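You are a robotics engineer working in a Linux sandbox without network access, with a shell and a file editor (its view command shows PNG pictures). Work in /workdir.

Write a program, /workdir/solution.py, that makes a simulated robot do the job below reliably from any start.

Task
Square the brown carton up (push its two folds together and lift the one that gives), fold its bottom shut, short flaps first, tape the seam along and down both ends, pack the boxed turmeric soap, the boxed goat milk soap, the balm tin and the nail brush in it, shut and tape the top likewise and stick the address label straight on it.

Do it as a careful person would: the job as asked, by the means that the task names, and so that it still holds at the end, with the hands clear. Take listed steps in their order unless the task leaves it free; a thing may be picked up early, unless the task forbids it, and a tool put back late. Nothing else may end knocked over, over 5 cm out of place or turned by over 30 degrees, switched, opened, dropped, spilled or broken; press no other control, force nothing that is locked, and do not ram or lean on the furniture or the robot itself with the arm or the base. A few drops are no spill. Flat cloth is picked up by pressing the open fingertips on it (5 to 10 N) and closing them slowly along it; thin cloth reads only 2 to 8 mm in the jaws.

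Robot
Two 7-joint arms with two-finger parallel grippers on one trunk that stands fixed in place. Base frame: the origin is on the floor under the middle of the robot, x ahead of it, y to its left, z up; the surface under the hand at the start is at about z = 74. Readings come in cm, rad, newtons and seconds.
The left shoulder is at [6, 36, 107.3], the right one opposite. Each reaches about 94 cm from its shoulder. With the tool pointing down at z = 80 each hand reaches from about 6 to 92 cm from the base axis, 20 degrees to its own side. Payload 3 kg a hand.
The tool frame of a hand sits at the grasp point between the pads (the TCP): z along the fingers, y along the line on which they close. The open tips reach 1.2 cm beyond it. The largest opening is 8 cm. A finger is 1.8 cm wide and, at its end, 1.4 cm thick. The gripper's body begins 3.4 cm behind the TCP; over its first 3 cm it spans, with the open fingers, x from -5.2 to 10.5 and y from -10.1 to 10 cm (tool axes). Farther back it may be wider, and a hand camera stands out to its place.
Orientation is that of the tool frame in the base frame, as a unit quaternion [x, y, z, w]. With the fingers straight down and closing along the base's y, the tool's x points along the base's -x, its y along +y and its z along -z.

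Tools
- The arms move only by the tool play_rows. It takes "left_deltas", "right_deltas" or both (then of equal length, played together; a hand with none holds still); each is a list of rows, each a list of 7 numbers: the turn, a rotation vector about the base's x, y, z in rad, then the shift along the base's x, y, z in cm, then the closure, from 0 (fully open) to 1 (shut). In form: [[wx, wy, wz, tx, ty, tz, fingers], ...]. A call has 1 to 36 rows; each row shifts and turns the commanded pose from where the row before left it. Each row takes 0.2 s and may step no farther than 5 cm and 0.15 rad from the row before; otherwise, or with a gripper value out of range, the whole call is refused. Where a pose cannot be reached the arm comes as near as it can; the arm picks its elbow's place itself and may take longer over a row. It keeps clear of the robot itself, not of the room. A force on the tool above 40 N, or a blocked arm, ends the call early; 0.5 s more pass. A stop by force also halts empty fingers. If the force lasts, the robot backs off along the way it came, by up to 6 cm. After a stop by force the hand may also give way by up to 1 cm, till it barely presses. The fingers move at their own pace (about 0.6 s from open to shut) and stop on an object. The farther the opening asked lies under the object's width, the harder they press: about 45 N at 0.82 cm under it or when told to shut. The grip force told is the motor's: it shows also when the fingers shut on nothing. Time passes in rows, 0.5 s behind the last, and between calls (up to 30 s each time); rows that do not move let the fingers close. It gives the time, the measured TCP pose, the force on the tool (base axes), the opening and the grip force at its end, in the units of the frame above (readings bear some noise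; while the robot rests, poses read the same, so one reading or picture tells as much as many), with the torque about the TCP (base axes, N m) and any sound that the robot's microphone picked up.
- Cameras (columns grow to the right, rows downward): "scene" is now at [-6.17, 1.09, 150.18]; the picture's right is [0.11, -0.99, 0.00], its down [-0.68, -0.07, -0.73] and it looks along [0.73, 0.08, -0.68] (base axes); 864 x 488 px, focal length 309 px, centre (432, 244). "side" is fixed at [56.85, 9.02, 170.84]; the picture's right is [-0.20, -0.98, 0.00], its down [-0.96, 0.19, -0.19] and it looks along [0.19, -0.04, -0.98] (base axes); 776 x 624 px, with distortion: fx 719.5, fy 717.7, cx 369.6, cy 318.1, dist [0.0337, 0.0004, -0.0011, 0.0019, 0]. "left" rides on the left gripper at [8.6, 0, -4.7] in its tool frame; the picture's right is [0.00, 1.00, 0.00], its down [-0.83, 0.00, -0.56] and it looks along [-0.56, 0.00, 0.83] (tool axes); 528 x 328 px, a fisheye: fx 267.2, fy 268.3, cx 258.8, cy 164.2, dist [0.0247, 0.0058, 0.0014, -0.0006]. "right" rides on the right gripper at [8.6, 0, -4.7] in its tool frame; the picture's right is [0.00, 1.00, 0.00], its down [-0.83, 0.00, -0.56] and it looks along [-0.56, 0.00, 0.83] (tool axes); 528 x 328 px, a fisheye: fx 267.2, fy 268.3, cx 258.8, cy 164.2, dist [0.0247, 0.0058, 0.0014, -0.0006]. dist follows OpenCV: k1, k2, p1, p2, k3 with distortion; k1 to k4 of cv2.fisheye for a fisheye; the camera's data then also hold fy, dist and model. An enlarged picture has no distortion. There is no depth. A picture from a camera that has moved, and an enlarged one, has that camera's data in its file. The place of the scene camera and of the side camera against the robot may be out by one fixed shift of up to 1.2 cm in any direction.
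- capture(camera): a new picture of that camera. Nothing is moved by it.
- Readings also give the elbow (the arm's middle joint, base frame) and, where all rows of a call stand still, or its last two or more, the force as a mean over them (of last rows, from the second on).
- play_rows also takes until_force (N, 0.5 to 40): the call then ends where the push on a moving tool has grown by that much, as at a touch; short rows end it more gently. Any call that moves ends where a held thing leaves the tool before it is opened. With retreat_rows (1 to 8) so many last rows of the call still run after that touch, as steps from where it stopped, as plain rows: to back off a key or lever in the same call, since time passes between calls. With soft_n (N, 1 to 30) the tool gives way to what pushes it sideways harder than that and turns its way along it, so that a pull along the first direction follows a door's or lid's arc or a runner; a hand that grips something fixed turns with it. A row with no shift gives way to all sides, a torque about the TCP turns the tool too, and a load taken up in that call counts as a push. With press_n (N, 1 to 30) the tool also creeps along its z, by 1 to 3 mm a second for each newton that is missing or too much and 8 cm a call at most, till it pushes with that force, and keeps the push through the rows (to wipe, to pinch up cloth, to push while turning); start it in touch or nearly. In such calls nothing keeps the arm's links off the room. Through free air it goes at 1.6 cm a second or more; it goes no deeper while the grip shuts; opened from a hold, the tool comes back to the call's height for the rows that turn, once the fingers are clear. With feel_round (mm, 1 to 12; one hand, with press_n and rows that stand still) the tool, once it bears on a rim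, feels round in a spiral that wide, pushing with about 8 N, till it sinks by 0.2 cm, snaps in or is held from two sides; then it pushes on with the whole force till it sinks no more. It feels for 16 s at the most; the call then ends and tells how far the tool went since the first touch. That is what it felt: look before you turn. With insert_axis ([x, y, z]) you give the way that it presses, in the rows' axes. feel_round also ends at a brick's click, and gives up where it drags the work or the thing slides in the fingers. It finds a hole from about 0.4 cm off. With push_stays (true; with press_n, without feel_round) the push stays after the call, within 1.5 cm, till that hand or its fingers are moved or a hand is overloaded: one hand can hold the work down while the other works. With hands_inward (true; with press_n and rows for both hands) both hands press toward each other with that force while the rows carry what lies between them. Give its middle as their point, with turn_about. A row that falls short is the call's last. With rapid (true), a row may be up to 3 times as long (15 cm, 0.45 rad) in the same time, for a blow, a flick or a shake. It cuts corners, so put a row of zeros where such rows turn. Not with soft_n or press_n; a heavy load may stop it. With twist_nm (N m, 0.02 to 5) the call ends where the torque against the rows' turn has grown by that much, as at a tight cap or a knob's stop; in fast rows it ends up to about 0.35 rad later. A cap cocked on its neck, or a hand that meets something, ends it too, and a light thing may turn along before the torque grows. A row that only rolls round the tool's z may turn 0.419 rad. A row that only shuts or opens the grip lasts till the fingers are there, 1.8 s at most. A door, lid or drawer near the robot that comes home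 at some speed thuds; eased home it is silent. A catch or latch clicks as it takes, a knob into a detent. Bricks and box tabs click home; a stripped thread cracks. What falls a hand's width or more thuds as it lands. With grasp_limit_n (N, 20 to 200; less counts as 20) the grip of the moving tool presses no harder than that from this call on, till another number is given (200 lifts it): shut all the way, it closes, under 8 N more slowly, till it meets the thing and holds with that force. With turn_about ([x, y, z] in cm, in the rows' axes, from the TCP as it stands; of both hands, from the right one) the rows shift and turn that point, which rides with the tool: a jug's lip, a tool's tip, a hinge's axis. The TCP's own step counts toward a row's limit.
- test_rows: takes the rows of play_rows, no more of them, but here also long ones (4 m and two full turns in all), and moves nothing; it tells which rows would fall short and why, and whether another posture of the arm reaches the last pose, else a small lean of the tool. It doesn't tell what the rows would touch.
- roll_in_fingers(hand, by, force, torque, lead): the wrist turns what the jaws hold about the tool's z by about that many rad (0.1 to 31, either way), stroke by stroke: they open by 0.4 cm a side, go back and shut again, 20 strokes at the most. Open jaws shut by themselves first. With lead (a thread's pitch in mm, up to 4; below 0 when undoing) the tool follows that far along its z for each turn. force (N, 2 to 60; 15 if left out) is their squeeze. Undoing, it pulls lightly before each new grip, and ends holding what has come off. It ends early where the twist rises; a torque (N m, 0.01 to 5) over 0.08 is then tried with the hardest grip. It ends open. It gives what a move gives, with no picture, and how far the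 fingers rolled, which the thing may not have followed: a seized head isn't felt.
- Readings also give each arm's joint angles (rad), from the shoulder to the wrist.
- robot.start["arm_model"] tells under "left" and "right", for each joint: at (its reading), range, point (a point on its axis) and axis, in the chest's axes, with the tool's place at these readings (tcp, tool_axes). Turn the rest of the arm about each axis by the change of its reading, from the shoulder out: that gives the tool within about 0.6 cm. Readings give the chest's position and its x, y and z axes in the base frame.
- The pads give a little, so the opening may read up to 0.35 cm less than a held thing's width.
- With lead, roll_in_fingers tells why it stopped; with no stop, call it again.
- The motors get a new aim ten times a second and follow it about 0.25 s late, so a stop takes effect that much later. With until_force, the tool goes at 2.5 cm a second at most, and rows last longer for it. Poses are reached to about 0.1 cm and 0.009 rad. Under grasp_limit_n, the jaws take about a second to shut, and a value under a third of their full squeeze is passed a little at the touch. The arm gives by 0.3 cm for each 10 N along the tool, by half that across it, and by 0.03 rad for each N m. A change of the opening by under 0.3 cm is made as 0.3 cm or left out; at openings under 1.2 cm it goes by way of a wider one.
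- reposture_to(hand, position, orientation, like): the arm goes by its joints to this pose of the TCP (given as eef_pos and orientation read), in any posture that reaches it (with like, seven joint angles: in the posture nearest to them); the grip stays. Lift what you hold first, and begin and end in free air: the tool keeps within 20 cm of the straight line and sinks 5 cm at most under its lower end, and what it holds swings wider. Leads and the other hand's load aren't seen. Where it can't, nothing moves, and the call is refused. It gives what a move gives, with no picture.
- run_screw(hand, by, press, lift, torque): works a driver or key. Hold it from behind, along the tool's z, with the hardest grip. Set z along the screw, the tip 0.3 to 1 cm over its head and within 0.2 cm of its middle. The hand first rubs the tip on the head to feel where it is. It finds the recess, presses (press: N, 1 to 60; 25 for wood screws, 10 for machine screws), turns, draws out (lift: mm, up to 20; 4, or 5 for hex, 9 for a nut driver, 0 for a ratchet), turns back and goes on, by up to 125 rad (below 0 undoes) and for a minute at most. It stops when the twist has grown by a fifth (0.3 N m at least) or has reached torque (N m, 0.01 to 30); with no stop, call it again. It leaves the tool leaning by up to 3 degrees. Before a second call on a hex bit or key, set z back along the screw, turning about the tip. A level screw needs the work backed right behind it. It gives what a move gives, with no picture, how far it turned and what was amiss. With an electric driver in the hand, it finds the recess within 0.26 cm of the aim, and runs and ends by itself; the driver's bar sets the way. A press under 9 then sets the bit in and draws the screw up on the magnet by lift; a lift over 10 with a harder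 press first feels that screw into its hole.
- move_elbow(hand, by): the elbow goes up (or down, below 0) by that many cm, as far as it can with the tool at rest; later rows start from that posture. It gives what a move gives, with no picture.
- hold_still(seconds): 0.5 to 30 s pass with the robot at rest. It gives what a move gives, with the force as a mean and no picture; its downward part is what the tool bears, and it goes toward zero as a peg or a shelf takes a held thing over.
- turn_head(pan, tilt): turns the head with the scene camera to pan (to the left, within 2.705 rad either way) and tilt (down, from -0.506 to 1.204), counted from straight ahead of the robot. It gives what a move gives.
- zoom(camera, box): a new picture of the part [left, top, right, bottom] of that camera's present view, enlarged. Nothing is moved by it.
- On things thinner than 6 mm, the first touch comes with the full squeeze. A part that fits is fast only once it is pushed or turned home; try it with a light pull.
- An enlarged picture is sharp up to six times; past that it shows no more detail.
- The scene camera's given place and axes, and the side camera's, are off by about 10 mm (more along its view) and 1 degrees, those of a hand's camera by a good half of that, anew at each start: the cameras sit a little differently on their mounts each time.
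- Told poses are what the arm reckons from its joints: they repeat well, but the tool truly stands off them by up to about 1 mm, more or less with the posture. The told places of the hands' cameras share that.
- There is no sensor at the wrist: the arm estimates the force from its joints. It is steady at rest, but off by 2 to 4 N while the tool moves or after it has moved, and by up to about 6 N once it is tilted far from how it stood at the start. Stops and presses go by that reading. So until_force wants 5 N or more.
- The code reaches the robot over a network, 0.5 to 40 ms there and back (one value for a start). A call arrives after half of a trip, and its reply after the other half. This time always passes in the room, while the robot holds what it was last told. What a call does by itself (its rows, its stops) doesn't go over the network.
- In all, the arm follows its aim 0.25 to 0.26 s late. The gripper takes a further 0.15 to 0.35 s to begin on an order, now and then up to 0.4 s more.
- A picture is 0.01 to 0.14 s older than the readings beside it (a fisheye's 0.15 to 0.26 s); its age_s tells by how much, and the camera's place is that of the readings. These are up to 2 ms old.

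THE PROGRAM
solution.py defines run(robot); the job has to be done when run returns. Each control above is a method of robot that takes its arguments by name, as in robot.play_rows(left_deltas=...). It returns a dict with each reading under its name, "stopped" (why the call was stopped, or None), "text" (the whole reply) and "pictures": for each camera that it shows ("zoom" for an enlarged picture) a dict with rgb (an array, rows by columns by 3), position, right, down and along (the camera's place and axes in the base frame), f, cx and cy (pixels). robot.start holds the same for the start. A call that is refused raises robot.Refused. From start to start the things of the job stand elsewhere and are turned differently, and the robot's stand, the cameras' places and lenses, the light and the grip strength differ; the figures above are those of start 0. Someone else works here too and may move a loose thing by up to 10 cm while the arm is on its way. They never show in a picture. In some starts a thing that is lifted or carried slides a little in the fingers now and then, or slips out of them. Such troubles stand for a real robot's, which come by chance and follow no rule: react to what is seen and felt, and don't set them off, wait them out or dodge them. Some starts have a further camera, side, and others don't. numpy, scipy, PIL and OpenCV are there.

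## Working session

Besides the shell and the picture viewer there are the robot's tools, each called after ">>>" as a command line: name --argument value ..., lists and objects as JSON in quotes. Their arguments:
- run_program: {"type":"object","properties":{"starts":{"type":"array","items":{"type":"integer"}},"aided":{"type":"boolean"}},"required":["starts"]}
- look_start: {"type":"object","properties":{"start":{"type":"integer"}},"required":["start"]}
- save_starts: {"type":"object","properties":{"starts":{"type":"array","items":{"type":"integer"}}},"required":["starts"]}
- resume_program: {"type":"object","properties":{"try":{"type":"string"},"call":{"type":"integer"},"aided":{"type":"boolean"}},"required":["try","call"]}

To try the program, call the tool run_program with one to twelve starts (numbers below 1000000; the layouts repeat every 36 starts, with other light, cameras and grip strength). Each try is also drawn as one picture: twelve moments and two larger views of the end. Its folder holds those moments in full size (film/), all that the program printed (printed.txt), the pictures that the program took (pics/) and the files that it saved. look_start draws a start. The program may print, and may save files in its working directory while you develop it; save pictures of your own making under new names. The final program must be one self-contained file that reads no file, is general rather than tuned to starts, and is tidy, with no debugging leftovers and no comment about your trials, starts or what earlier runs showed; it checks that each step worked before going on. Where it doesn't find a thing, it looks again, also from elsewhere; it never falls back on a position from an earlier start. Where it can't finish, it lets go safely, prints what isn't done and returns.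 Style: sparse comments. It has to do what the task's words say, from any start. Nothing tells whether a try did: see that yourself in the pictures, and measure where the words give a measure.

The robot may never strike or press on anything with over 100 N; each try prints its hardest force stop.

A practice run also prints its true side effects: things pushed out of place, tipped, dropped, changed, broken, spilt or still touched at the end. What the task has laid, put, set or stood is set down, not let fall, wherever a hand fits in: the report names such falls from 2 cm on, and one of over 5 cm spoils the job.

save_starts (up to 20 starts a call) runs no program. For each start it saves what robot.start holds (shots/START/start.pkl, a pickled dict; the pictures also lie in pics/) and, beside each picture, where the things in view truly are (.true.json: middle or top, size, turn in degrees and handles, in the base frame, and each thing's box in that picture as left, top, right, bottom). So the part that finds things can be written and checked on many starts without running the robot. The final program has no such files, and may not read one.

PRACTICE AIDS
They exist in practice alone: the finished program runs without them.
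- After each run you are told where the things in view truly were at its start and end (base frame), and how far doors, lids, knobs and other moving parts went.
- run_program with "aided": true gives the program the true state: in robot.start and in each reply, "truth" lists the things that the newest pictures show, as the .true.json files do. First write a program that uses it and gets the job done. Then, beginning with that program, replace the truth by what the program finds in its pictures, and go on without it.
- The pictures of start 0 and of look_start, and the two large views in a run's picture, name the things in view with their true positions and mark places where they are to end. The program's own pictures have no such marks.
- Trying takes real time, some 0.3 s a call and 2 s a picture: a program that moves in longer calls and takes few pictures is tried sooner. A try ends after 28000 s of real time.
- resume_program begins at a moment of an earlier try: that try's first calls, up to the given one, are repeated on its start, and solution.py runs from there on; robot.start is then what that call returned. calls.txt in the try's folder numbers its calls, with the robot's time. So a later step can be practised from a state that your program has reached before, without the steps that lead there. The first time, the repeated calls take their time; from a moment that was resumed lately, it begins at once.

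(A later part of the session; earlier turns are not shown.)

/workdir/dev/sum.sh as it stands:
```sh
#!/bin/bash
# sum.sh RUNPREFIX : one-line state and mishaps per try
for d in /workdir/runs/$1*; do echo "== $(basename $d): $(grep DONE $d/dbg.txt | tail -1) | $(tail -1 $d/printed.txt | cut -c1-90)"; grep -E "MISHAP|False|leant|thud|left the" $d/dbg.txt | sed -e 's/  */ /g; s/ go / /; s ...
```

```bash
cd /workdir; dev/sum.sh 085 | head -150
```

```text
== 085_start121: [582] DONE check_label 947.0 | [582] The carton is packed, taped and labelled.
[257] TAPED 0.0 False
== 085_start122: [579] DONE check_label 932.2 | [579] The carton is packed, taped and labelled.
[255] TAPED 0.0 False
== 085_start123: [569] DONE check_label 922.8 | [569] The carton is packed, taped and labelled.
[252] TAPED 0.0 False
== 085_start124: [580] DONE check_label 946.6 | [580] The carton is packed, taped and labelled.
[256] TAPED 0.0 False
== 085_start125: [602] DONE check_label 997.5 | [602] The carton is packed, taped and labelled.
[254] TAPED 0.0 False
[348] stow:1278 t565.6 l [64.68 -7.79 76.86] F[-1 0 -1] w5.59 e23 >> the left wrist leant on something, up to 16 N
[349] stow:1279 t567.5 l [64.69 -7.83 76.87] F[-1 0 0] w7.8 e23 >> the left wrist leant on something, up to 16 N
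[350] stow:1281 t571.1 l [64.84 -6.56 97.86] F[ 0 0 -1] w7.8 e26 >> the left wrist leant on something, up to 14 N
== 085_start126: [575] DONE check_label 926.1 | [575] The carton is packed, taped and labelled.
[255] TAPED 0.0 False
== 085_start127: [569] DONE check_label 931.1 | [569] The carton is packed, taped and labelled.
[246] TAPED 0.0 False
== 085_start128: [559] DONE check_label 930.0 | [559] The carton is packed, taped and labelled.
[246] TAPED 0.0 False
== 085_start129: [573] DONE check_label 931.9 | [573] The carton is packed, taped and labelled.
[253] TAPED 0.0 False
[319] stow:1278 t506.7 l [64.47 -7.24 76.67] F[ 1 3 -1] w5.6 e22 >> the left wrist leant on something, up to 6 N
[320] stow:1279 t508.6 l [64.37 -7.34 76.61] F[1 3 3] w7.8 e22 >> the left wrist leant on something, up to 5 N
== 085_start52: [572] DONE check_label 949.8 | [572] The carton is packed, taped and labelled.
[247] TAPED 0.0 False
== 085_start56: [255] DONE turn_over 403.4 | [338] Stopped: a hand met something in its way. Not done: spread the top flaps; pack the g
[255] TAPED 0.0 False
[280] MISHAP a hand met something in its way ['spread_flaps:1004', 'go:374', 'play2:1440'] stopped in row 7 (right hand): the force on the tool passed its limit at 43 N 
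[293] MISHAP a hand met something in its way ['spread_flaps:1004', 'go:374', 'play2:1440'] stopped in row 6 (right hand): the force on the tool passed its limit at 42 N 
[306] MISHAP a hand met something in its way ['spread_flaps:1004', 'go:374', 'play2:1440'] stopped in row 6 (right hand): the force on the tool passed its limit at 43 N 
[319] MISHAP a hand met something in its way ['spread_flaps:1004', 'go:374', 'play2:1440'] stopped in row 5 (right hand): the force on the tool passed its limit at 40 N 
[332] MISHAP a hand met something in its way ['spread_flaps:1004', 'go:374', 'play2:1440'] stopped in row 5 (right hand): the force on the tool passed its limit at 40 N 
== 085_start69: [585] DONE check_label 937.7 | [585] The carton is packed, taped and labelled.
[254] TAPED 0.0 False
```

```bash
cd /workdir; wc src/*.py; cat src/e_job.py
```

```text
   95   317  2169 src/a_base.py
  216  1333 10268 src/b_vision.py
  133   615  5756 src/c_robot.py
  195  1470  9601 src/d_models.py
  415  2566 21433 src/e_job.py
  355  2023 17477 src/f_job.py
 1409  8324 66704 total


# ---------------------------------------------------------------- the job

SEEN = 0.6
ASIDE = 3.75
YAW, ROLLING_YAW = -18, -8
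PARKED = {h: (vec(54, 36 * SIDE[h], 104), tilted(-X), 0) for h in HANDS}
PACKING = (('turmeric soap', -2.5, 74.7, 25), ('goat milk soap', -2.5, 77.3, 22), ('balm tin', 4.5, 74.9, 15), ('nail brush', -2.2, 79.8, 15))
LEVEL_POSTURE = [0.78, 0.6, 0.06, 2.48, -2.31, 1.66, 0.4]


class Job:
    def __init__(self, robot):
        self.arms = Arms(robot)
        self.mats, self.goods, self.taken, self.lost, self.packed = {}, {}, {}, {}, set()
        self.strip_laid = False
        self.edge = self.place = self.lying = self.box = self.feeder = self.label = self.slip = self.views = None

    def attempt(self, step):
        """Does a step; after a mishap it lets go, looks at the carton again and takes the step up anew."""
        for tries in range(5):
            try:
                if tries and self.box:
                    self.find_box()
                elif tries and self.lying is not None and self.lying[3] > 12:
                    self.view_end(self.lying[3], 90, 55, 25)
                if self.box and not self.label:
                    self.centre_box()
                return step()
            except (Failed, self.arms.robot.Refused) as error:
                trouble = error
                self.let_go()
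        raise Failed(trouble)

    def let_go(self):
        """Frees both hands, raises them and puts back what they have taken."""
        arms = self.arms
        arms.resync()
        top = self.box.top()[2] if self.box else TABLE + 10
        for h in sorted(HANDS, key=lambda h: h not in self.taken):
            with contextlib.suppress(Failed):
                p, R, closure = arms.pose[h]
                if h not in self.taken:
                    arms.release(h, closure if self.label == 'held' else min(closure, 0.6))
                    arms.go_towards(**{h: (p - 5 * R[:, 2],)}, speed=1)
                arms.rise(top + (24 if h in self.taken else 17), h)
        for h in list(self.taken):
            with contextlib.suppress(Failed):
                self.put_back(h)

    # ---- looking

    def search(self, what, stations, locate):
        """Looks from one station after the other till the thing is made out."""
        for station in stations:
            self.arms.go_towards(**station)
            self.views = self.arms.look(*station)
            found, share = locate(self.views)
            if share > SEEN:
                return found
        raise Failed(f'the {what} cannot be seen')

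    def search_with(self, h, what, middle, yaw, locate):
        stations = [{h: viewing(middle + shift * X, heading(SIDE[h] * (yaw + turn)), tilt, distance)}
                    for shift, turn, tilt, distance in ((0, 0, 22, 27), (-3, -35, 10, 36), (3, 20, 15, 38))]
        return self.search(what, stations, lambda views: locate(views, middle, 20))

    def find_lying(self, *angles):
        middle = at_height(self.lying, TABLE + 1) - 6 * Y + 8 * sin(angles[0]) * (Y + Z)
        stations = [{h: viewing(middle + 8 * SIDE[h] * Y, heading(yaw * SIDE[h]), 10, distance)[:2] + (1,) for h in HANDS}
                    for yaw, distance in ((110, 34), (85, 38), (135, 38))]
        self.lying = self.search('carton', stations, lambda views: locate_lying(views, self.lying[:3], angles))
        return self.lying

    def find_box(self, expected=(None,) * 4):
        """Renews the standing carton's place. Each flap stands at its expected angle or still as it did."""
        box = self.box
        hands = ('right',) if self.label == 'held' else [h for h in HANDS if h not in self.taken]
        options = [[old] if new is None else [new, old] for new, old in zip(expected, box.x[4:])]
        guesses = [np.r_[box.x[:4], flaps] for flaps in itertools.product(*options)]
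        middle = at_height(box.middle, max(box.height, UPRIGHT + 3))
        stations = [{h: viewing(middle, rot(Z, turn * SIDE[h]) @ box.v * SIDE[h], 0, distance)[:2] + (1,) for h in hands}
                    for turn, distance in ((0, 31), (20, 36), (-20, 36))]
        self.box = Carton(self.search('carton', stations, lambda views: locate_standing(views, guesses, box.height)), box.height)
        if np.linalg.norm(self.box.middle - box.middle) > 3:
            raise Failed('the carton does not stay in its place')
        return self.box

    def view_end(self, *angles):
        middle = at_height(self.lying, TABLE + 7)
        stations = [{'left': viewing(middle, heading(yaw), tilt, distance)[:2] + (1,)}
                    for yaw, tilt, distance in ((100, 0, 36), (125, 0, 38), (70, 5, 38))]
        angles += (angles[0] - 15, angles[0] + 12)
        self.lying = self.search('carton', stations, lambda views: locate_lying(views, self.lying[:3], angles))

    def survey(self):
        """Measures how each hand camera sits, from views of the mat on its side, and finds the table's edge."""
        arms, views = self.arms, {h: [] for h in HANDS}
        for h, size in MATS.items():
            def locate(seen):
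                views[h] += seen
                return spot(seen, 'green', rectangle(*size), [MAT], vec(70, 32 * SIDE[h]), 18, gap=1.2)
            stations = [{h: (vec(x, y * SIDE[h], z), tilted(-X, 10), 0)} for x, y, z in ((56, 30, 106), (62, 24, 110), (52, 38, 110))]
            self.mats[h] = self.search('mat', stations, locate)
        for yaw, tilt, distance, forward, outward in ((265, 5, 33, 0, 0), (180, 25, 26, 0, -13), (95, 5, 33, 0, -2),
                                                      (95, 20, 25, -11, 0), (30, 25, 30, 0, 0), (150, 20, 24, 0, 0)):
            arms.go_towards(**{h: viewing(at_height(self.mats[h], MAT) + vec(forward, outward * SIDE[h], 0),
                                          heading(yaw * SIDE[h]), tilt, distance) for h in HANDS}, speed=4)
            for h, view in zip(HANDS, arms.look(*HANDS)):
                views[h].append(view)
        for h, size in MATS.items():
            self.mats[h], share = fit(lambda x: [slab(x, *size, TABLE, MAT)], self.mats[h], (2, 2, 8), views[h], 'green',
                                      (20, 14, 9, 5, 3, 3), arms.eyes[h])
            if share < 0.5:
                raise Failed('the views of the mat do not agree')
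        self.edge = table_edge(views['left'] + views['right'])
        self.place = vec(self.edge + 12.5, -4.2, 0)
        self.lying = vec(self.edge + 16, (self.mats['left'][1] + self.mats['right'][1]) / 2 + 5, 0, 0)

    # ---- squaring up

    def slide_to_edge(self):
        """Drags the flat carton between the mats, its near flaps beyond the table's edge."""
        arms, mat = self.arms, self.mats['left']
        x, slope = self.edge + 9.1, np.tan(np.radians(wrap(mat[2], 90)))
        goal = vec(x, mat[1] - 12 * np.hypot(1, slope) + (x - mat[0]) * slope - 4 * abs(slope) - 14, 0, 0)

        def tips(pose, up):
            a, p = heading(pose[2] + 90), at_height(pose, TABLE + up)
            return {'left': (p + 5 * a + 2 * Z, tilted(a), 1), 'right': (p - 15 * a + 2.45 * Z, tilted(-a), 1)}

        for _ in range(5):
            pose = self.find_lying(2)
            if (np.abs(pose - goal)[:3] < (0.8, 0.8, 3)).all() or pose[3] > 12:
                return
            arms.go(**tips(pose, 8))
            seen, share = fit(lying_solids, pose, (2, 2, 6, 1), arms.look(*HANDS), 'brown')
            if share > 0.5 and np.linalg.norm(seen[:2] - pose[:2]) < 1.5:
                arms.go(**tips(pose, 0.7), speed=1.5)
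                arms.go(**tips(pose, -0.9), speed=0.4)
                arms.go(**tips(goal, -0.9), speed=0.7, turn=0.04)
                self.lying = goal
            arms.rise(TABLE + 8)
        raise Failed('the flat carton does not slide to the edge')

    def open_folds(self):
        """Pushes the two folds together and lifts the right one, which gives."""
        arms = self.arms
        for squeeze in (1.3, 1.5, 1.7, 1.7):
            self.slide_to_edge()
            middle, c, a = at_height(self.lying, TABLE), heading(self.lying[2]), heading(self.lying[2] + 90)

            def left(push, up=0):
                R = rot(c, -8) @ tilted(a)
                return middle + (11 - push) * a + (0.28 + up) * Z - R @ vec(-0.9, 0, TIP), R, 0.4

            def right(push, up=0, lean=8):
                R = rot(c, lean) @ tilted(-a)
                return middle - (26 - push) * a + (0.82 + up) * Z - R @ vec(-0.9, 0, TIP), R, 0.4

            def arc(angle, push=0):
                return right(SHORT * (1 - cos(angle)) + push, SHORT * sin(angle) - 0.12)

            if self.lying[3] < 12:
                arms.go([left(-0.9, 3), left(-0.9, 0.5), left(-0.9)], [right(-1, up, -8) for up in (3, 0.3, -0.2)], speed=2)
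                arms.go(left(-0.6), right(-0.6), speed=1)
                arms.go([left(0.4), left(0.5), left(squeeze)], [right(0.4), right(0.5, 1.5), right(squeeze, 1.5)], speed=0.3)
                arms.go(left(0.1), arc(8, 0.4), speed=0.5)
                arms.go(right=[arc(angle) for angle in range(12, 53, 4)], speed=1.1)
                arms.wait(6)
                arms.go(right=[arc(angle) for angle in range(48, 19, -4)] + [arc(18, -2)], speed=1.1)
                arms.go(left(-0.7, 2), right(-2.3, 8), speed=1.5)
                arms.rise(TABLE + 18)
            if self.find_lying(22, 35, 10, 2)[3] > 12:
                return
        raise Failed('the carton does not open')

    def square(self):
        """Bends the walls past the right angle, by a near flap, till they rest square."""
        arms, peak = self.arms, 135
        arms.reposture('right', vec(self.edge - 7, self.lying[1] - 16, TABLE + 20), frame(X, heading(-90) * cos(60) + Z * sin(60)), LEVEL_POSTURE)
        for _ in range(6):
            middle, c, a = at_height(self.lying, TABLE), heading(self.lying[2]), heading(self.lying[2] + 90)
            angle = self.lying[3]
            if abs(angle - 90) < 1.8:
                return

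            def pinch(angle, back=0, aside=0, closure=1):
                wall, out = Z * sin(angle) - a * cos(angle), a * sin(angle) + Z * cos(angle)
                p = middle + (aside - LONG / 2) * a + CARD * Z + 4 * wall - CARD / 2 * out - (11.2 + back) * c
                return p, frame(c, wall), closure

            p, R, _ = pinch(angle, 5)
            arms.go(PARKED['left'], [(at_height(p, max(p[2], TABLE + 10)), R, 0.65), (p,)])
            arms.go(right=pinch(angle, closure=0.65), speed=1)
            arms.grip('right', 1)
            held = arms.opening('right') > 0.08
            if held:
                if angle > 70:
                    peak = min(peak + 1.4 * (90 - angle), 150) if angle < 90 else 90 - 40 - 1.4 * (angle - 90)
                arms.go(right=[pinch(x) for x in np.linspace(angle, peak, int(abs(peak - angle) / 6) + 2)], turn=0.12)
                arms.wait(12)
                arms.go(right=[pinch(x) for x in np.linspace(peak, 90, 8)] + [pinch(90, 0, -3 * (angle < 70))], speed=1, turn=0.1)
                self.lying = self.lying - np.r_[3 * (angle < 70) * a[:2], 0, 0]
            p, R, _ = arms.pose['right']
            arms.release('right', 0.6)
            arms.go(right=(p - 5 * c,))
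            self.view_end(90 if held else angle)
        raise Failed('the carton does not stay square')

    def stand_up(self):
        """Takes the uppermost near flap and sets the sleeve on its far end."""
        if self.box:
            return
        arms = self.arms
        goal = at_height(self.place, BOTTOM_UP - 0.1)
        for _ in range(3):
            middle, c, a = at_height(self.lying, TABLE), heading(self.lying[2]), heading(self.lying[2] + 90)
            shear = -SHORT * cos(self.lying[3]) * a
            p, R, centre = middle + shear - 11 * c + 15.5 * Z, frame(c, -a), middle + shear / 2 + 7.85 * Z
            arms.go(PARKED['left'], (p - 4.5 * c, R, 0.5))
            arms.go(right=(p,), speed=1.2)
            arms.grip('right', 1)

            def carry(place, share):
                turned = rot(Z, (YAW - 90 - self.lying[2]) * share ** 2) @ rot(a, 90 * share)
                return place + turned @ (p - centre), turned @ R

            if arms.opening('right') > 0.08:
                arms.go(right=carry(centre + 3 * Z, 0), speed=1)
            if arms.opening('right') > 0.08:
                break
            arms.release('right', 0.4)
            arms.go(right=(arms.pose['right'][0] - 5 * c,))
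            self.view_end(90)
        else:
            raise Failed('the carton cannot be lifted')
        path = [carry(centre + (goal - centre) * s + (3 + 5 * np.sin(np.pi * s)) * Z, s) for s in np.linspace(0, 1, 13)[1:]]
        arms.go(right=path, speed=2, turn=0.14)
        self.box = Carton([*goal[:2], YAW, 180 - self.lying[3], 0, 0, 0, 0], BOTTOM_UP)
        arms.go(right=[carry(goal + up * Z, 1) for up in (1.2, 0.1)], speed=0.7)
        arms.release('right', 0.5)
        arms.rise(BOTTOM_UP + 19)
        self.find_box()

    def centre_box(self):
        """Shifts the carton, if need be, to where both hands reach all round it."""
        arms = self.arms
        for _ in range(3):
            box = self.box
            goal = Carton([*self.place[:2], YAW, *box.x[3:]], box.height)
            if np.linalg.norm(box.middle - goal.middle) < 2.5 and abs(box.x[2] - YAW) < 5:
                return
            along, lift = (0, 0.8) if box.height == BOTTOM_UP else (-4.5, 0)

            def beside(carton, half, up=0, slope=9):
                return clasping(carton.top(along, 0, up - 1.8), carton.x[2], half, 0, slope)

            arms.raise_elbow()
            arms.go(**beside(box, 18, 16, 40))
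            arms.raise_elbow()
            arms.go(**both([beside(box, 15.5, 3), beside(box, 9.2)]), speed=2)
            arms.go(**both([beside(box, 7.55), beside(box, 7.55, lift)]), speed=0.3)
            arms.go(**beside(goal, 7.55, lift), speed=0.7, turn=0.03)
            self.box = goal
            arms.go(**both([beside(goal, 7.55), beside(goal, 9.2)]), speed=0.4)
            arms.go(**both([beside(goal, 15.5, 3), beside(goal, 18, 16, 40)]))
            self.find_box()
        raise Failed('the carton cannot be shifted')

    # ---- flaps

    def over_short_flaps(self, inward, up):
        """Each hand's outer fingertip at a short flap, from its hinge: the left hand's near, the right hand's far."""
        box, poses = self.box, {}
        for h, lean in (('left', 18), ('right', 0)):
            n = SIDE[h] * box.u
            turned = rot(np.cross(Z, n), -lean)
            tip = box.top(0, 0, up - 0.55) + (inward - 11.2) * n
            poses[h] = tip + turned @ (TIP * Z - 4 * n), turned @ tilted(SIDE[h] * box.v), 0
        return poses

    def outside_long_flaps(self, angle, reach, slope=38, gap=1.35):
        """Both hands' fingertips beside the long flaps when these are folded in by an angle."""
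        box, poses = self.box, {}
        for h in HANDS:
            out = SIDE[h] * box.v
            R = frame(-out * cos(slope) - Z * sin(slope), out * sin(slope) - Z * cos(slope))
            tip = box.top(-2, 0, reach * cos(angle) + gap * sin(angle) - 0.2) + (7.67 - reach * sin(angle) + gap * cos(angle)) * out
            poses[h] = tip - 0.3 * R[:, 2], R, 0.4
        return poses

    def circle_round(self, *poses):
        """Takes both hands between the carton's sides and its ends without their meeting."""
        box, arms = self.box, self.arms
        wide = {h: (box.top(-9 * SIDE[h], 13 * SIDE[h], 14), tilted(SIDE[h] * box.v)) for h in HANDS}
        arms.go(**both([wide, *poses]))

    def draw_in(self, side):
        """Tips the far (1) or near (-1) short flap inward, with a fingertip on its edge."""
        arms, box = self.arms, self.box

        def on_edge(angle, reach=7.25):
            return box.top(side * (11.2 - 7.5 * sin(angle)), 0, reach * cos(angle) - 0.55 + TIP), tilted(-box.v), 1

        start = box.short_flaps[int(side < 0)]
        p, R, _ = on_edge(start)
        arms.go((box.top(-8, 22, 16),), [(at_height(p, box.height + 17), R, 1), on_edge(start, 9)])
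        arms.go(right=[on_edge(angle) for angle in (*np.linspace(start, 30, 7), 40, 50, 60, 68)], speed=0.6)
        arms.wait(1)
        arms.rise(box.height + 17)
        self.find_box((38, None)[::side] + (None, None))

    def crease_short_flaps(self):
        """Presses both flaps well past the level, so that they spring back to it."""
        arms, over = self.arms, self.over_short_flaps
        self.circle_round(over(1.6, 10))
        arms.go(**over(1.6, 7.5))
        path = ((1.7, 5.4), (2.7, 4.4), (2.8, 2), (2.6, 0), (2.2, -2), (1.6, -3.8))
        arms.go(**both([over(*point) for point in path]), speed=0.6)
        arms.wait(4)
        arms.go(**both([over(2.2, -1), over(2.2, 10)]), speed=1.5)
        self.circle_round()
        self.box.short_flaps[:] = 85
        self.find_box()

    def fold_short_flaps(self):
        for _ in range(8):
            far, near = self.box.short_flaps
            if min(far, near) > 55:
                return
            if min(far, near) < 22:
                self.draw_in(-1 if near < 22 else 1)
            else:
                self.crease_short_flaps()
        raise Failed('the short flaps do not fold')

    def fold_long_flaps(self):
        arms, beside = self.arms, self.outside_long_flaps
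        for _ in range(3):
            arms.raise_elbow()
            if min(self.box.long_flaps) < -15:
                arms.go(**beside(0, 12, 80, 9.5))
                arms.raise_elbow()
                arms.go(**beside(0, 2.5, 80, 9.5), speed=2)
                arms.go(**both([beside(0, 2.8, 80, 6), beside(0, 4.5, 70, 3.4), beside(0, 5.5, 50, 1.9), beside(0, 5.5)]), speed=0.6)
            else:
                arms.go(**beside(0, 11, gap=10))
                arms.raise_elbow()
                arms.go(**beside(0, 5.5, gap=2.5))
            path = ((15, 5.5), (30, 5.2), (50, 4.5), (70, 4), (80, 3.6), (94, 3.6))
            arms.go(**both([beside(*point) for point in path]), speed=0.5)
            arms.wait(4)
            arms.go(**both([beside(60, 4.5), beside(30, 5, gap=3), beside(20, 7, gap=8)]), speed=1.5)
            if min(self.find_box((None, None, 50, 50)).long_flaps) > 35:
                return
        raise Failed('the long flaps do not fold')

    def spread_flaps(self):
        """Bends the upper flaps outward, to make room for a hand."""
        arms, box = self.arms, self.box
        self.circle_round(self.over_short_flaps(3, 11))
        arms.go(**self.over_short_flaps(2.6, 6.2), speed=2)
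        arms.go(**both([self.over_short_flaps(1.4, 6.2), self.over_short_flaps(-1.6, 5)]), speed=0.6)
        arms.wait(2)
        arms.go(**both([self.over_short_flaps(1.4, 6.2), self.over_short_flaps(2.6, 12)]), speed=1.5)
        self.circle_round()

        def inside(angle, reach, gap):
            poses = self.outside_long_flaps(-angle, reach, 85, -gap)
            return {h: (p + 2 * box.u - 0.2 * R[:, 2], R, 0.6) for h, (p, R, _) in poses.items()}

        for _ in range(3):
            arms.go(**both([inside(0, 12, 2.2), inside(0, 6.3, 2.2)]), speed=2)
            path = [inside(angle, 6, 1.1) for angle in (5, 20, 40, 60)] + [inside(angle, 5.6, 1) for angle in (80, 100)]
            arms.go(**both(path), speed=0.7)
            arms.wait(4)
            arms.go(**both([inside(70, 5.6, 1.5), inside(45, 6, 2), inside(20, 14, 2)]), speed=1.2)
            box = self.find_box((None, None, -55, -55))
            if max(box.long_flaps) < -40:
                return
        raise Failed('the long flaps do not stay open')

    def roll_over(self):
        """Clasps the carton between both hands and rolls it onto its bottom in two quarter turns."""
        arms, box = self.arms, self.box
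        middle, yaw = box.middle, box.x[2]
        arms.raise_elbow()
        arms.go(**clasping(middle + 10 * Z, yaw, 15, 20))
        arms.raise_elbow()
        for begin, pitch, offset, aside in ((0, 48, 0, -1.3), (90, 62, 2.4, 0)):
            middle = middle - offset * heading(yaw)
            corners = np.array([(along, up + offset) for along in (-11.35, 11.35) for up in (5, -12.4)])
            arms.go(**clasping(middle, yaw, 9.2, pitch))
            arms.go(**clasping(middle, yaw, 7.55, pitch), speed=0.3)
            path = []
            for share in np.linspace(0, 1, 10):
                lowest = (corners @ vec(-sin(begin + 90 * share), cos(begin + 90 * share))).min()
                place = at_height(middle + (self.place + aside * Y - middle) * share, TABLE - lowest + 1.5)
                path.append(clasping(place, yaw + (ROLLING_YAW - yaw) * share, 7.55, pitch - 90 * share))
            arms.go(**both(path), speed=1.2, turn=0.1)
            middle, yaw = place - 1.5 * Z, ROLLING_YAW
            if begin:
                self.box = Carton([*middle[:2], yaw, 180 - box.x[3], 0, 0, 0, 0], UPRIGHT)
            arms.go(**both([clasping(middle, yaw, half, pitch - 90) for half in (7.55, 9.2)]), speed=0.4)
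        arms.go(**both([clasping(middle + 5 * Z, yaw, 12, -15), clasping(middle + 20 * Z, yaw, 18, 0, 40)]))

    def turn_over(self):
        if self.box.height == BOTTOM_UP:
            self.roll_over()
        unturned = Carton([*self.find_box().x[:4], 90, 90, 90, 90], BOTTOM_UP)
        if taped(self.views, unturned, (-10, -9, -8, 8, 9, 10), 0):
            self.box = unturned
            raise Failed('the carton does not turn over')
```

```bash
cd /workdir; dev/g.sh 085_start56 225 282 200; cat dev/g.sh; cat dev/tr.py; ls tries/085_start56 2>/dev/null || ls -d */085_start56
```

```text
[225] circle_round:937 l [61.43 10.54 105.42] F[0 0 -1] w8.0 e31 r [70.46 -20.18 105.67] F[2 0 -1] w7.97
[226] find_box:724 l [68.65 3.76 107.36] F[0 1 -1] w0.0 e27 r [63.23 -13.38 107.64] F[1 0 -1] w0.0
[229] SEE find_box:724 standing [66.13 -4.48 -17.77 90.42 85.3 88.74 79.18 79.71] 0.87 | TRUE mid [66.15 -4.55 86.4 ] front [68.6, 2.8, 86.4] yaw 162.0 tilt 90 th 89.4 kB90 kT1 fB90 fT1 lB94 rB93
[229] TAPED 0.0 True
[229] TAPED -11.3 True
[229] TAPED 11.3 True
[229] DONE tape 356.4
[231] roll_over:1029 l [69.48 6.02 103.81] F[0 0 0] w3.6 e31 r [62.58 -15.65 104. ] F[0 0 1] w3.6 M[-0.2 0.3 -0.1]
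[232] roll_over:1029 l [70.24 7.98 100.55] F[1 -2 1] w3.6 e33 r [62.12 -17.61 100.87] F[0 2 0] w3.6 M[-0.4 -0.1 0.1]
[233] roll_over:1029 l [70.83 9.7 97.88] F[0 -2 2] w3.6 e35 r [61.6 -19.38 98.02] F[0 0 1] w3.6 M[-0.2 0.3 0.1]
[234] roll_over:1029 l [71.32 10.99 95.8 ] F[0 -3 1] w3.6 e37 r [61.24 -20.64 96.02] F[-2 1 2] w3.6 M[-0.4 0.2 -0. ]
[236] roll_over:1034 l [69.73 5.38 85.97] F[0 -2 1] w3.6 e35 r [63.29 -15.22 86.17] F[-1 0 1] w3.6 M[-0.2 0.3 -0. ]
[237] roll_over:1035 l [69.3 3.9 86.01] F[0 0 2] w3.6 e35 r [63.71 -13.68 86.2 ] F[-2 -2 1] w3.61 M[-0.2 0.1 0.1]
[238] roll_over:1041 l [66.33 3.46 86.36] F[0 2 2] w3.63 e33 r [63.67 -14.83 86.65] F[0 -3 2] w3.59 M[-0.1 -0. -0.1]
[239] roll_over:1045 l [66.6 5.03 84.86] F[0 -2 0] w3.6 e34 r [63.47 -16.37 85.09] F[-1 2 0] w3.6 M[-0.2 -0.1 -0. ]
[240] roll_over:1034 l [66.05 5.12 84.93] F[0 -3 0] w3.6 e35 r [62.92 -16.34 85.2 ] F[0 0 0] w3.6 M[-0.2 -0. 0. ]
[241] roll_over:1034 l [65.62 5.13 85. ] F[1 -2 1] w3.6 e36 r [62.5 -16.24 85.19] F[-2 0 0] w3.6 M[-0.3 -0. -0.1]
[242] roll_over:1034 l [65.29 5.15 85.02] F[0 -2 0] w3.6 e36 r [62.2 -16.27 85.3 ] F[0 1 0] w3.6 M[-0.2 -0.1 0. ]
[243] roll_over:1035 l [65.1 3.62 85.03] F[-1 0 0] w3.59 e35 r [62.5 -14.67 85.24] F[-2 -2 1] w3.61 M[-0.2 -0.2 -0.2]
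[244] roll_over:1041 l [66.49 4.68 82.24] F[-1 -1 0] w3.6 e34 r [63.83 -13.6 82.51] F[-1 -1 0] w3.61 M[-0.1 0.2 0. ]
[245] roll_over:1045 l [66.76 6.26 80.81] F[-1 -2 1] w3.6 e35 r [63.61 -15.21 80.97] F[-1 1 -1] w3.6 M[-0.1 0.2 -0.2]
[246] roll_over:1046 l [67.99 13.08 96.14] F[1 -2 0] w3.6 e35 r [62.98 -22.11 96.36] F[0 1 0] w3.6 M[-0.1 0.1 0.1]
[247] roll_over:1046 l [68.29 15.04 101.55] F[1 -2 1] w3.6 e34 r [62.75 -24.17 101.7 ] F[1 0 0] w3.6 M[-0. 0.2 0. ]
[248] find_box:724 l [68.07 12.82 101.73] F[1 0 1] w0.0 e33 r [62.99 -21.84 101.96] F[0 0 0] w0.0
[249] find_box:724 l [67.7 10.58 102.04] F[1 -1 0] w0.0 e32 r [63.31 -19.52 102.29] F[0 0 -2] w0.0
[250] find_box:724 l [67.41 7.87 102.44] F[1 0 1] w0.0 e31 r [63.72 -16.93 102.62] F[0 0 0] w0.0
[251] find_box:724 l [67.03 4.79 102.82] F[1 1 0] w0.0 e29 r [64.06 -13.88 103.03] F[0 -1 0] w0.0
[252] find_box:724 l [66.91 4.45 102.9 ] F[1 0 -1] w0.0 e29 r [64.13 -13.49 103.09] F[1 -2 0] w0.0
[255] SEE find_box:724 standing [67.86 -4.87 -8.14 90.65 0.3 0.91 -3.03 -2.33] 0.74 | TRUE mid [67.9 -4.85 86.4 ] front [69.1, 2.7, 86.4] yaw 172.0 tilt 90 th 89.4 kB90 kT-1 fB90 fT-0 lB93 rB92
[255] TAPED 0.0 False
[255] DONE turn_over 403.4
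[257] centre_box:900 l [66.74 7.87 101.35] F[1 0 0] w3.6 e31 r [62.93 -16.92 101.55] F[0 1 0] w3.6
[258] centre_box:900 l [66.57 10.9 100.01] F[1 0 0] w3.6 e32 r [61.88 -19.97 100.23] F[0 1 0] w3.6
[259] centre_box:900 l [66.42 13.61 98.81] F[1 -1 0] w3.6 e34 r [61.03 -22.63 99.03] F[0 1 0] w3.6
[260] centre_box:900 l [66.41 15.12 98.12] F[0 -2 0] w3.6 e35 r [60.49 -24.16 98.3 ] F[0 2 0] w3.6
[262] centre_box:902 l [66.01 13.11 87.82] F[1 -2 0] w3.6 e37 r [60.78 -22.19 87.98] F[-1 1 0] w3.6
[263] centre_box:902 l [65.27 7.72 82.19] F[0 -2 1] w3.6 e36 r [61.54 -16.78 82.27] F[-1 0 1] w3.6
[264] centre_box:902 l [65.11 6.23 81.42] F[1 -2 1] w3.6 e35 r [61.72 -15.24 81.56] F[-1 -1 0] w3.6
[265] centre_box:903 l [64.83 4.62 81.38] F[0 -1 1] w3.6 e34 r [62. -13.65 81.52] F[-1 -1 0] w3.6
[266] centre_box:904 l [64.24 5.73 81.35] F[0 -1 1] w3.6 e34 r [58.34 -11.82 81.55] F[-1 0 0] w3.6
[267] centre_box:906 l [64.8 7.28 81.4 ] F[-1 -2 1] w3.6 e35 r [57.86 -13.38 81.57] F[-1 2 0] w3.6
[268] centre_box:907 l [67.02 14.27 89.91] F[-1 -3 1] w3.6 e36 r [55.56 -20.42 90.09] F[0 1 0] w3.6
[269] centre_box:907 l [67.58 15.82 98.17] F[0 -1 1] w3.6 e34 r [55.03 -21.91 98.35] F[0 0 -1] w3.6
[270] find_box:724 l [67.82 13.36 99.15] F[2 -2 0] w0.0 e33 r [56.69 -20.09 99.37] F[0 0 0] w0.0
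[271] find_box:724 l [68.05 10.94 100.21] F[1 0 0] w0.0 e32 r [58.28 -18.14 100.44] F[0 -1 -2] w0.0
[272] find_box:724 l [68.32 8.05 101.43] F[0 -1 0] w0.0 e31 r [60.21 -16. 101.64] F[0 -1 0] w0.0
[273] find_box:724 l [68.69 4.7 102.73] F[1 0 0] w0.0 e29 r [62.34 -13.55 102.93] F[0 0 -1] w0.0
[274] find_box:724 l [68.68 4.33 102.91] F[0 1 0] w0.0 e28 r [62.68 -13.26 103.14] F[1 -1 0] w0.0
[277] SEE find_box:724 standing [65.8 -4.53 -17.53 90.7 0.68 1.14 -3.44 -1.26] 0.72 | TRUE mid [65.85 -4.5 86.4 ] front [68.2, 2.8, 86.4] yaw 162.0 tilt 90 th 89.4 kB90 kT-0 fB90 fT-0 lB93 rB92
[278] circle_round:937 l [54.32 -0.65 94.36] F[2 1 -1] w7.96 e28 r [77.2 -8.85 95.9 ] F[0 0 -2] w7.98
[279] spread_flaps:1003 l [54.07 -0.68 91.08] F[-2 5 26] w8.0 e27 r [77.5 -8.88 92.46] F[-4 -3 22] w8.0
[280] spread_flaps:1004 l [52.06 -0.06 90.99] F[2 0 0] w7.97 e27 r [79.68 -9.21 92.33] F[-2 -1 4] w8.0 >> stopped in row 7 (right hand): the force on the tool passed its limit at 43 N (the readings ar
[280] MISHAP a hand met something in its way ['spread_flaps:1004', 'go:374', 'play2:1440'] stopped in row 7 (right hand): the force on the tool passed its limit at 43 N (the readings are from after th
[281] let_go:684 l [52.05 -0.06 91. ] F[3 0 2] w8.0 e27
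[282] let_go:685 l [50.2 0.6 95.62] F[1 -1 -2] w7.96 e29
#!/bin/bash
# g.sh RUN A B [WIDTH]
awk -F'[][]' -v a=$2 -v b=$3 '($2>=a && $2<=b)' /workdir/runs/$1/dbg.txt | sed -e 's/  */ /g; s/\[ /[/g; s/ go / /; s/ t[0-9.]* / /' | cut -c1-${4:-150}
import sys; sys.path.insert(0,'/workdir/dev')
import cam,numpy as np,re
np.set_printoptions(precision=1,suppress=True,linewidth=200)
name,a,b=sys.argv[1],int(sys.argv[2]),int(sys.argv[3]); key=sys.argv[4] if len(sys.argv)>4 else 'brown carton'
L=cam.logs(name); W={}
for l in open(f'/workdir/runs/{name}/dbg.txt'):
    m=re.match(r'\[(\d+)\]\s+go (\S+)',l)
    if m: W[int(m[1])]=m[2]
for i in range(a,b+1):
    n,kw,r=L[i]
    if n!='play_rows': continue
    t={t['name']:t for t in r.get('truth') or []}.get(key)
    print(i,W.get(i,''),*[f"{h[0]}{np.array(r[h+'_eef_pos'])} F{np.round(r[h+'_force']).astype(int)}" for h in ('left','right') if h+'_deltas' in kw],t and (t['centre'],t.get('yaw'),t.get('tilt'),t.get('foot_top_z')))
runs/085_start56
```

```bash
cd /workdir; cat src/d_models.py; cat src/a_base.py
```

```text
# ---------------------------------------------------------------- the things

LONG, SHORT, TALL, FLAP, CARD = 22.0, 15.0, 9.6, 7.6, 0.35
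BOTTOM_UP, UPRIGHT = TABLE + TALL / 2 + FLAP, TABLE + TALL / 2 + 0.2
MATS = {'left': (24, 19), 'right': (33, 19)}
LABEL, FEEDER, HANDLE = (11.4, 7.6), 81.5, 2.2
FINE = (8, 5, 3, 3)


def carton_solids(middle, a, b, c, angle, *ends):
    """Walls round the axis c, the long ones along a. Each end gives its flaps' inward angles (+a, -a, +b, -b)."""
    d = b * sin(angle) - a * cos(angle)
    n = a * sin(angle) + b * cos(angle)
    walls = [(s * LONG / 2 * a, SHORT * d, s * n, TALL / 2 - CARD) for s in (1, -1)]
    walls += [(s * SHORT / 2 * d, LONG * a, s * b, TALL / 2) for s in (1, -1)]
    solids = []
    for i, (centre, along, out, hinge) in enumerate(walls):
        solids.append(block(middle + centre - along / 2 - hinge * c, along, CARD * out, 2 * hinge * c))
        for s, flaps in zip((1, -1), ends):
            reach, face = s * c * cos(flaps[i]) - out * sin(flaps[i]), out * cos(flaps[i]) + s * c * sin(flaps[i])
            root = middle + centre - 0.49 * along + s * hinge * c + CARD / 2 * (out - face)
            solids.append(block(root, 0.98 * along, FLAP * reach, CARD * face))
    return solids


def lying_solids(x):
    """From the middle of the lowest wall, the heading of the sleeve's axis and the opening angle."""
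    c, a = heading(x[2]), heading(x[2] + 90)
    middle = at_height(x, TABLE + CARD) + SHORT / 2 * (Z * sin(x[3]) - a * cos(x[3]))
    return carton_solids(middle, a, Z, c, x[3], [0] * 4, [0] * 4)


def standing_solids(x, height):
    """From the middle, the heading of the long walls, the corner angle and the upper flaps' angles."""
    lower = [0 if height == BOTTOM_UP else 90] * 4
    return carton_solids(at_height(x, height), heading(x[2]), heading(x[2] + 90), Z, x[3], x[4:8], lower)


def gun_solids(x):
    """The red parts, from the grip point on the handle."""
    p, a, b = at_height(x, 0), heading(x[2]), heading(x[2] + 90)
    return [slab([*(p - 5.3 * a)[:2], x[2]], 12.9, 2.16, 76.2, 78.8), disc(p + 7.1 * a + 2.7 * b, 3.8, 80, 80.06)]


def in_hand(corners, slip, p, R):
    """A solid between the fingers, slid along the tool's x and z and turned about its y."""
    return [p + (corners @ rot(Y, slip[2]).T + vec(slip[0], 0, slip[1])) @ R.T]


def sideways(R, lean=40):
    """The right hand leant over, so that the gun's heavy head turns it less in the fingers."""
    return R @ rot(X, -lean)


def allowing_for(slip, p, R):
    """The pose that puts a thing which has slid in the fingers where this pose would have put it."""
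    R = R @ rot(Y, -slip[2])
    return p - R @ vec(slip[0], 0, slip[1]), R


Good = collections.namedtuple('Good', 'tone length width height depth shape solids')
GOODS = {
    'turmeric soap': Good('yellow', 8, 5.6, 2.6, 0.6, rectangle(8, 5.6), lambda x: [slab(x, 8, 5.6, x[3], x[3] + 2.6)]),
    'goat milk soap': Good('white', 8, 5.6, 2.6, 0.6, rectangle(8, 5.6), lambda x: [slab(x, 8, 5.6, x[3], x[3] + 2.6)]),
    'balm tin': Good('white', 5.3, 5.3, 2.6, 0.2, circle(2.3), lambda x: [disc(at_height(x, 0), 2.33, x[3] + 2.6, x[3] + 2.62)]),
    'nail brush': Good('cream', 9, 3.6, 2.9, 0.6, rectangle(9, 3.4),
                       lambda x: [slab(x, 9.1, 3.5, x[3], x[3] + 1.3), slab(x, 8.4, 3.1, x[3] + 1.3, x[3] + 2.9)]),
}


def best_fit(model, guesses, spread, views, tone, reaches=(20, 12, 7, 4, 3)):
    """The first guess that leads to a good fit, or else the best of them."""
    best = None, -1
    for guess in guesses:
        best = max(best, fit(model, guess, spread, views, tone, reaches), key=lambda result: result[1])
        if best[1] > 0.8:
            break
    return best


def locate_lying(views, middle, angles):
    """The carton on its side, opened by about one of these angles."""
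    def guesses():
        for angle in angles:
            yield [*middle, angle]
        for angle in angles:
            over = SHORT * cos(angle)
            pose, _ = spot(views, 'brown', rectangle(24.4, LONG + over), [TABLE + 0.6 + 0.7 * SHORT * sin(angle)],
                           middle, 20, range(-60, 61, 4), 1.2)
            yield [*(pose[:2] + over / 2 * heading(pose[2] + 90)[:2]), pose[2], angle]
    return best_fit(lying_solids, guesses(), (2, 2, 6, 12), views, 'brown')


def locate_standing(views, guesses, height):
    def best(guesses):
        return max((fit(lambda x: standing_solids(x, height), guess, (2, 2, 6, 2, 20, 20, 20, 20), views, 'brown')
                    for guess in guesses), key=lambda result: result[1])

    x, share = best(guesses)
    if share > 0.8:
        return x, share
    pose, _ = spot(views, 'brown', rectangle(LONG + 1, SHORT + 1), [TABLE + 0.5, height + 4], x, 14, gap=1.2)
    others = [x + change * vec(0, 0, 0, 0, 1, 1, 1, 1) for change in (-20, 20)]
    others += [np.r_[place, guess[3:]] for place in (x[:3], pose) for guess in guesses]
    return max((x, share), best(others), key=lambda result: result[1])


def locate_gun(views, middle, radius):
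    core, _ = spot(views, 'red', circle(3.8), [80], middle, radius, [0])
    guesses = [[*(core - 7.1 * heading(a) - 2.7 * heading(a + 90))[:2], a] for a in range(-90, 91, 5)]
    bars = np.array([at_height(x, 78.8) + np.linspace(-10.7, 0.3, 12)[:, None] * heading(x[2]) for x in guesses])
    filled = np.nansum([view.sample(view.tone('red'), view.project(bars)) for view in views], (0, 2))
    return fit(gun_solids, guesses[np.argmax(filled)], (1, 1, 6), views, 'red', (12, 7, 4, 3))


def locate_held_gun(views, p, R):
    handle = block(vec(-1.15, -1.08, -1.3), 12.9 * X, 2.16 * Y, 2.6 * Z)
    return best_fit(lambda x: in_hand(handle, x, p, R), ([0, 0, 0], [-1, 0, 0], [0, 0, 15]), (1, 1, 10), views, 'red')


def locate_good(name, views, middle, radius):
    """Place and heading of one of the goods, and the height that it stands on."""
    good = GOODS[name]
    heights = [MAT + good.height] + [MAT + 0.5] * (good.tone == 'cream')
    pose, share = spot(views, good.tone, good.shape, heights, middle, radius, range(0, 180, 6))
    x, matched = fit(good.solids, [*pose, MAT], (0.6, 0.6, 6, 0.3), views, good.tone, FINE)
    return x, min(share, matched + 0.3)


def locate_label(views, middle, radius, height=FEEDER):
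    pose, share = spot(views, 'white', rectangle(*LABEL), [height], middle, radius, range(-72, 73, 4))
    x, matched = fit(lambda x: [slab(x, *LABEL, x[3] - 0.02, x[3])], [*pose, height], (1, 1, 5, 0.1), views, 'white', FINE)
    return x, min(share, matched + 0.3)


def locate_held_label(views, p, R):
    """Its slip in the fingers, and by how much it droops."""
    sheet = block(vec(-LABEL[1] / 2, 0, -0.8), LABEL[1] * X, 0.02 * Y, LABEL[0] * Z)
    guesses = [[0, 0, twist, droop] for twist in (0, 10, -10) for droop in (0, 12, -12)]
    return best_fit(lambda x: in_hand(sheet @ rot(X, x[3]).T, x, p, R), guesses, (0.3, 0.7, 8, 10), views, 'white')


def taped(views, box, along, down):
    """Whether tape shows at these places on the carton's middle line: redder, or shinier, than the card on both sides."""
    points = np.array([[[box.top(a, across, -d) for across in band] for band in ((-1, 0, 1), (3.6, 4.4, 5.2), (-3.6, -4.4, -5.2))]
                       for a, d in np.broadcast(along, down)])
    contrast = np.zeros(len(points))
    for view in views:
        r, b, light = view.channels
        for image in (r - b, light):
            bands = view.sample(image, view.project(points.reshape(-1, 3, 3))).mean(1).reshape(-1, 3)
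            contrast = np.fmax(contrast, bands[:, 0] - np.fmax(bands[:, 1], bands[:, 2]))
    return np.mean(contrast > 0.12) > 0.85


def table_edge(views):
    """The front edge's x: the line in the table's plane where all views see a step in brightness."""
    xs = np.arange(44, 62, 0.2)
    places = np.stack(np.broadcast_arrays(xs[:, None], np.arange(-40, 40.0), TABLE), -1)
    steps = []
    for view in views:
        pixels = view.project(places)
        light = view.sample(view.channels[2], pixels)
        plain = view.sample(view.tone('green') + view.tone('brown'), pixels) < 0.3
        steps.append(np.where(plain[3:] & plain[:-3], np.minimum(np.abs(light[3:] - light[:-3]), 0.3), np.nan))
    return xs[np.argmax(np.nansum(steps, (0, 2)) / (np.isfinite(steps).sum((0, 2)) + 20))] + 0.3


class Carton:
    """The standing carton: u points along it, away from the robot, and v to the left."""

    def __init__(self, x, height):
        self.x, self.height = np.array(x, float), height
        self.middle, self.u, self.v = at_height(x, height), heading(x[2]), heading(x[2] + 90)
        self.short_flaps, self.long_flaps = self.x[4:6], self.x[6:8]

    def top(self, along=0, across=0, up=0):
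        return self.middle + along * self.u + across * self.v + (TALL / 2 + 0.2 + up) * Z


def clearance(pose, obstacles):
    """Least gap between a hand and upright blocks (pose, length, width, top)."""
    p, R, closure = pose
    out = 4 * (1 - closure) + 1.4
    points = [(x, s * y, z) for s in (1, -1) for x in (-0.9, 0.9) for y, z in ((out, TIP), (out + 1, -2))]
    points += [(x, y, z) for x in (-3.1, 3.1) for y in np.linspace(-10.2, 10.2, 11) for z in (-3.7, -10)]
    points += [(x, y, -4.5) for x in (-5.2, 8, 10.5) for y in (-2.2, 0, 2.2)]
    points = p + np.array(points) @ R.T
    gaps = []
    for x, length, width, top in obstacles:
        local = (points - at_height(x, top)) @ rot(Z, x[2])
        gaps.append(np.max([np.abs(local[:, 0]) - length / 2, np.abs(local[:, 1]) - width / 2, local[:, 2]], 0).min())
    return min(gaps)
"""Erects a carton, tapes its bottom, packs it, tapes its top and labels it (cm, degrees, newtons)."""
import collections
import contextlib
import itertools

import cv2
import numpy as np
from scipy.spatial.transform import Rotation

X, Y, Z = np.eye(3)
HANDS = ('left', 'right')
SIDE = {'left': 1, 'right': -1}
TABLE, MAT = 74.0, 74.5
TIP = 1.2
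CAMERA = np.array([8.6, 0, -4.7])
CAMERA_AXIS = np.array([-0.562, 0, 0.827])


class Failed(Exception):
    pass


class OutOfReach(Failed):
    pass


class Slipped(Failed):
    pass


def vec(*values):
    return np.array(values, float)


def unit(v):
    return np.asarray(v, float) / np.linalg.norm(v)


def sin(deg):
    return np.sin(np.radians(deg))


def cos(deg):
    return np.cos(np.radians(deg))


def heading(deg):
    return vec(cos(deg), sin(deg), 0)


def rot(axis, deg):
    return Rotation.from_rotvec(unit(axis) * np.radians(deg)).as_matrix()


def at_height(p, z):
    return vec(p[0], p[1], z)


def wrap(deg, period=360):
    return (deg + period / 2) % period - period / 2


def frame(z, x):
    """Tool axes with the fingers along z and the camera towards x."""
    z = unit(z)
    x = unit(x - z * (z @ x))
    return np.column_stack([x, np.cross(z, x), z])


def tilted(d, tilt=0):
    """Fingers down, camera towards d, the camera's side raised by tilt."""
    return frame(d * sin(tilt) - Z * cos(tilt), d * cos(tilt) + Z * sin(tilt))


def viewing(target, d, tilt, distance):
    """Tool pose whose camera has the target in the middle of its picture."""
    R = tilted(d, tilt)
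    return target - R @ (CAMERA + distance * CAMERA_AXIS), R, 0


def clasping(middle, yaw, half, pitch=0, slope=9):
    """Both hands' fingertips on either side of a point, turned by pitch about the line between them."""
    down = heading(yaw) * sin(pitch) - Z * cos(pitch)
    poses = {}
    for h in HANDS:
        out = SIDE[h] * heading(yaw + 90)
        R = frame(down * sin(slope) - out * cos(slope), -out * sin(slope) - down * cos(slope))
        poses[h] = middle + half * out - R @ vec(0.9, 0, TIP), R, 0.55
    return poses


def both(poses):
    return {h: [pose[h] for pose in poses] for h in HANDS}
```

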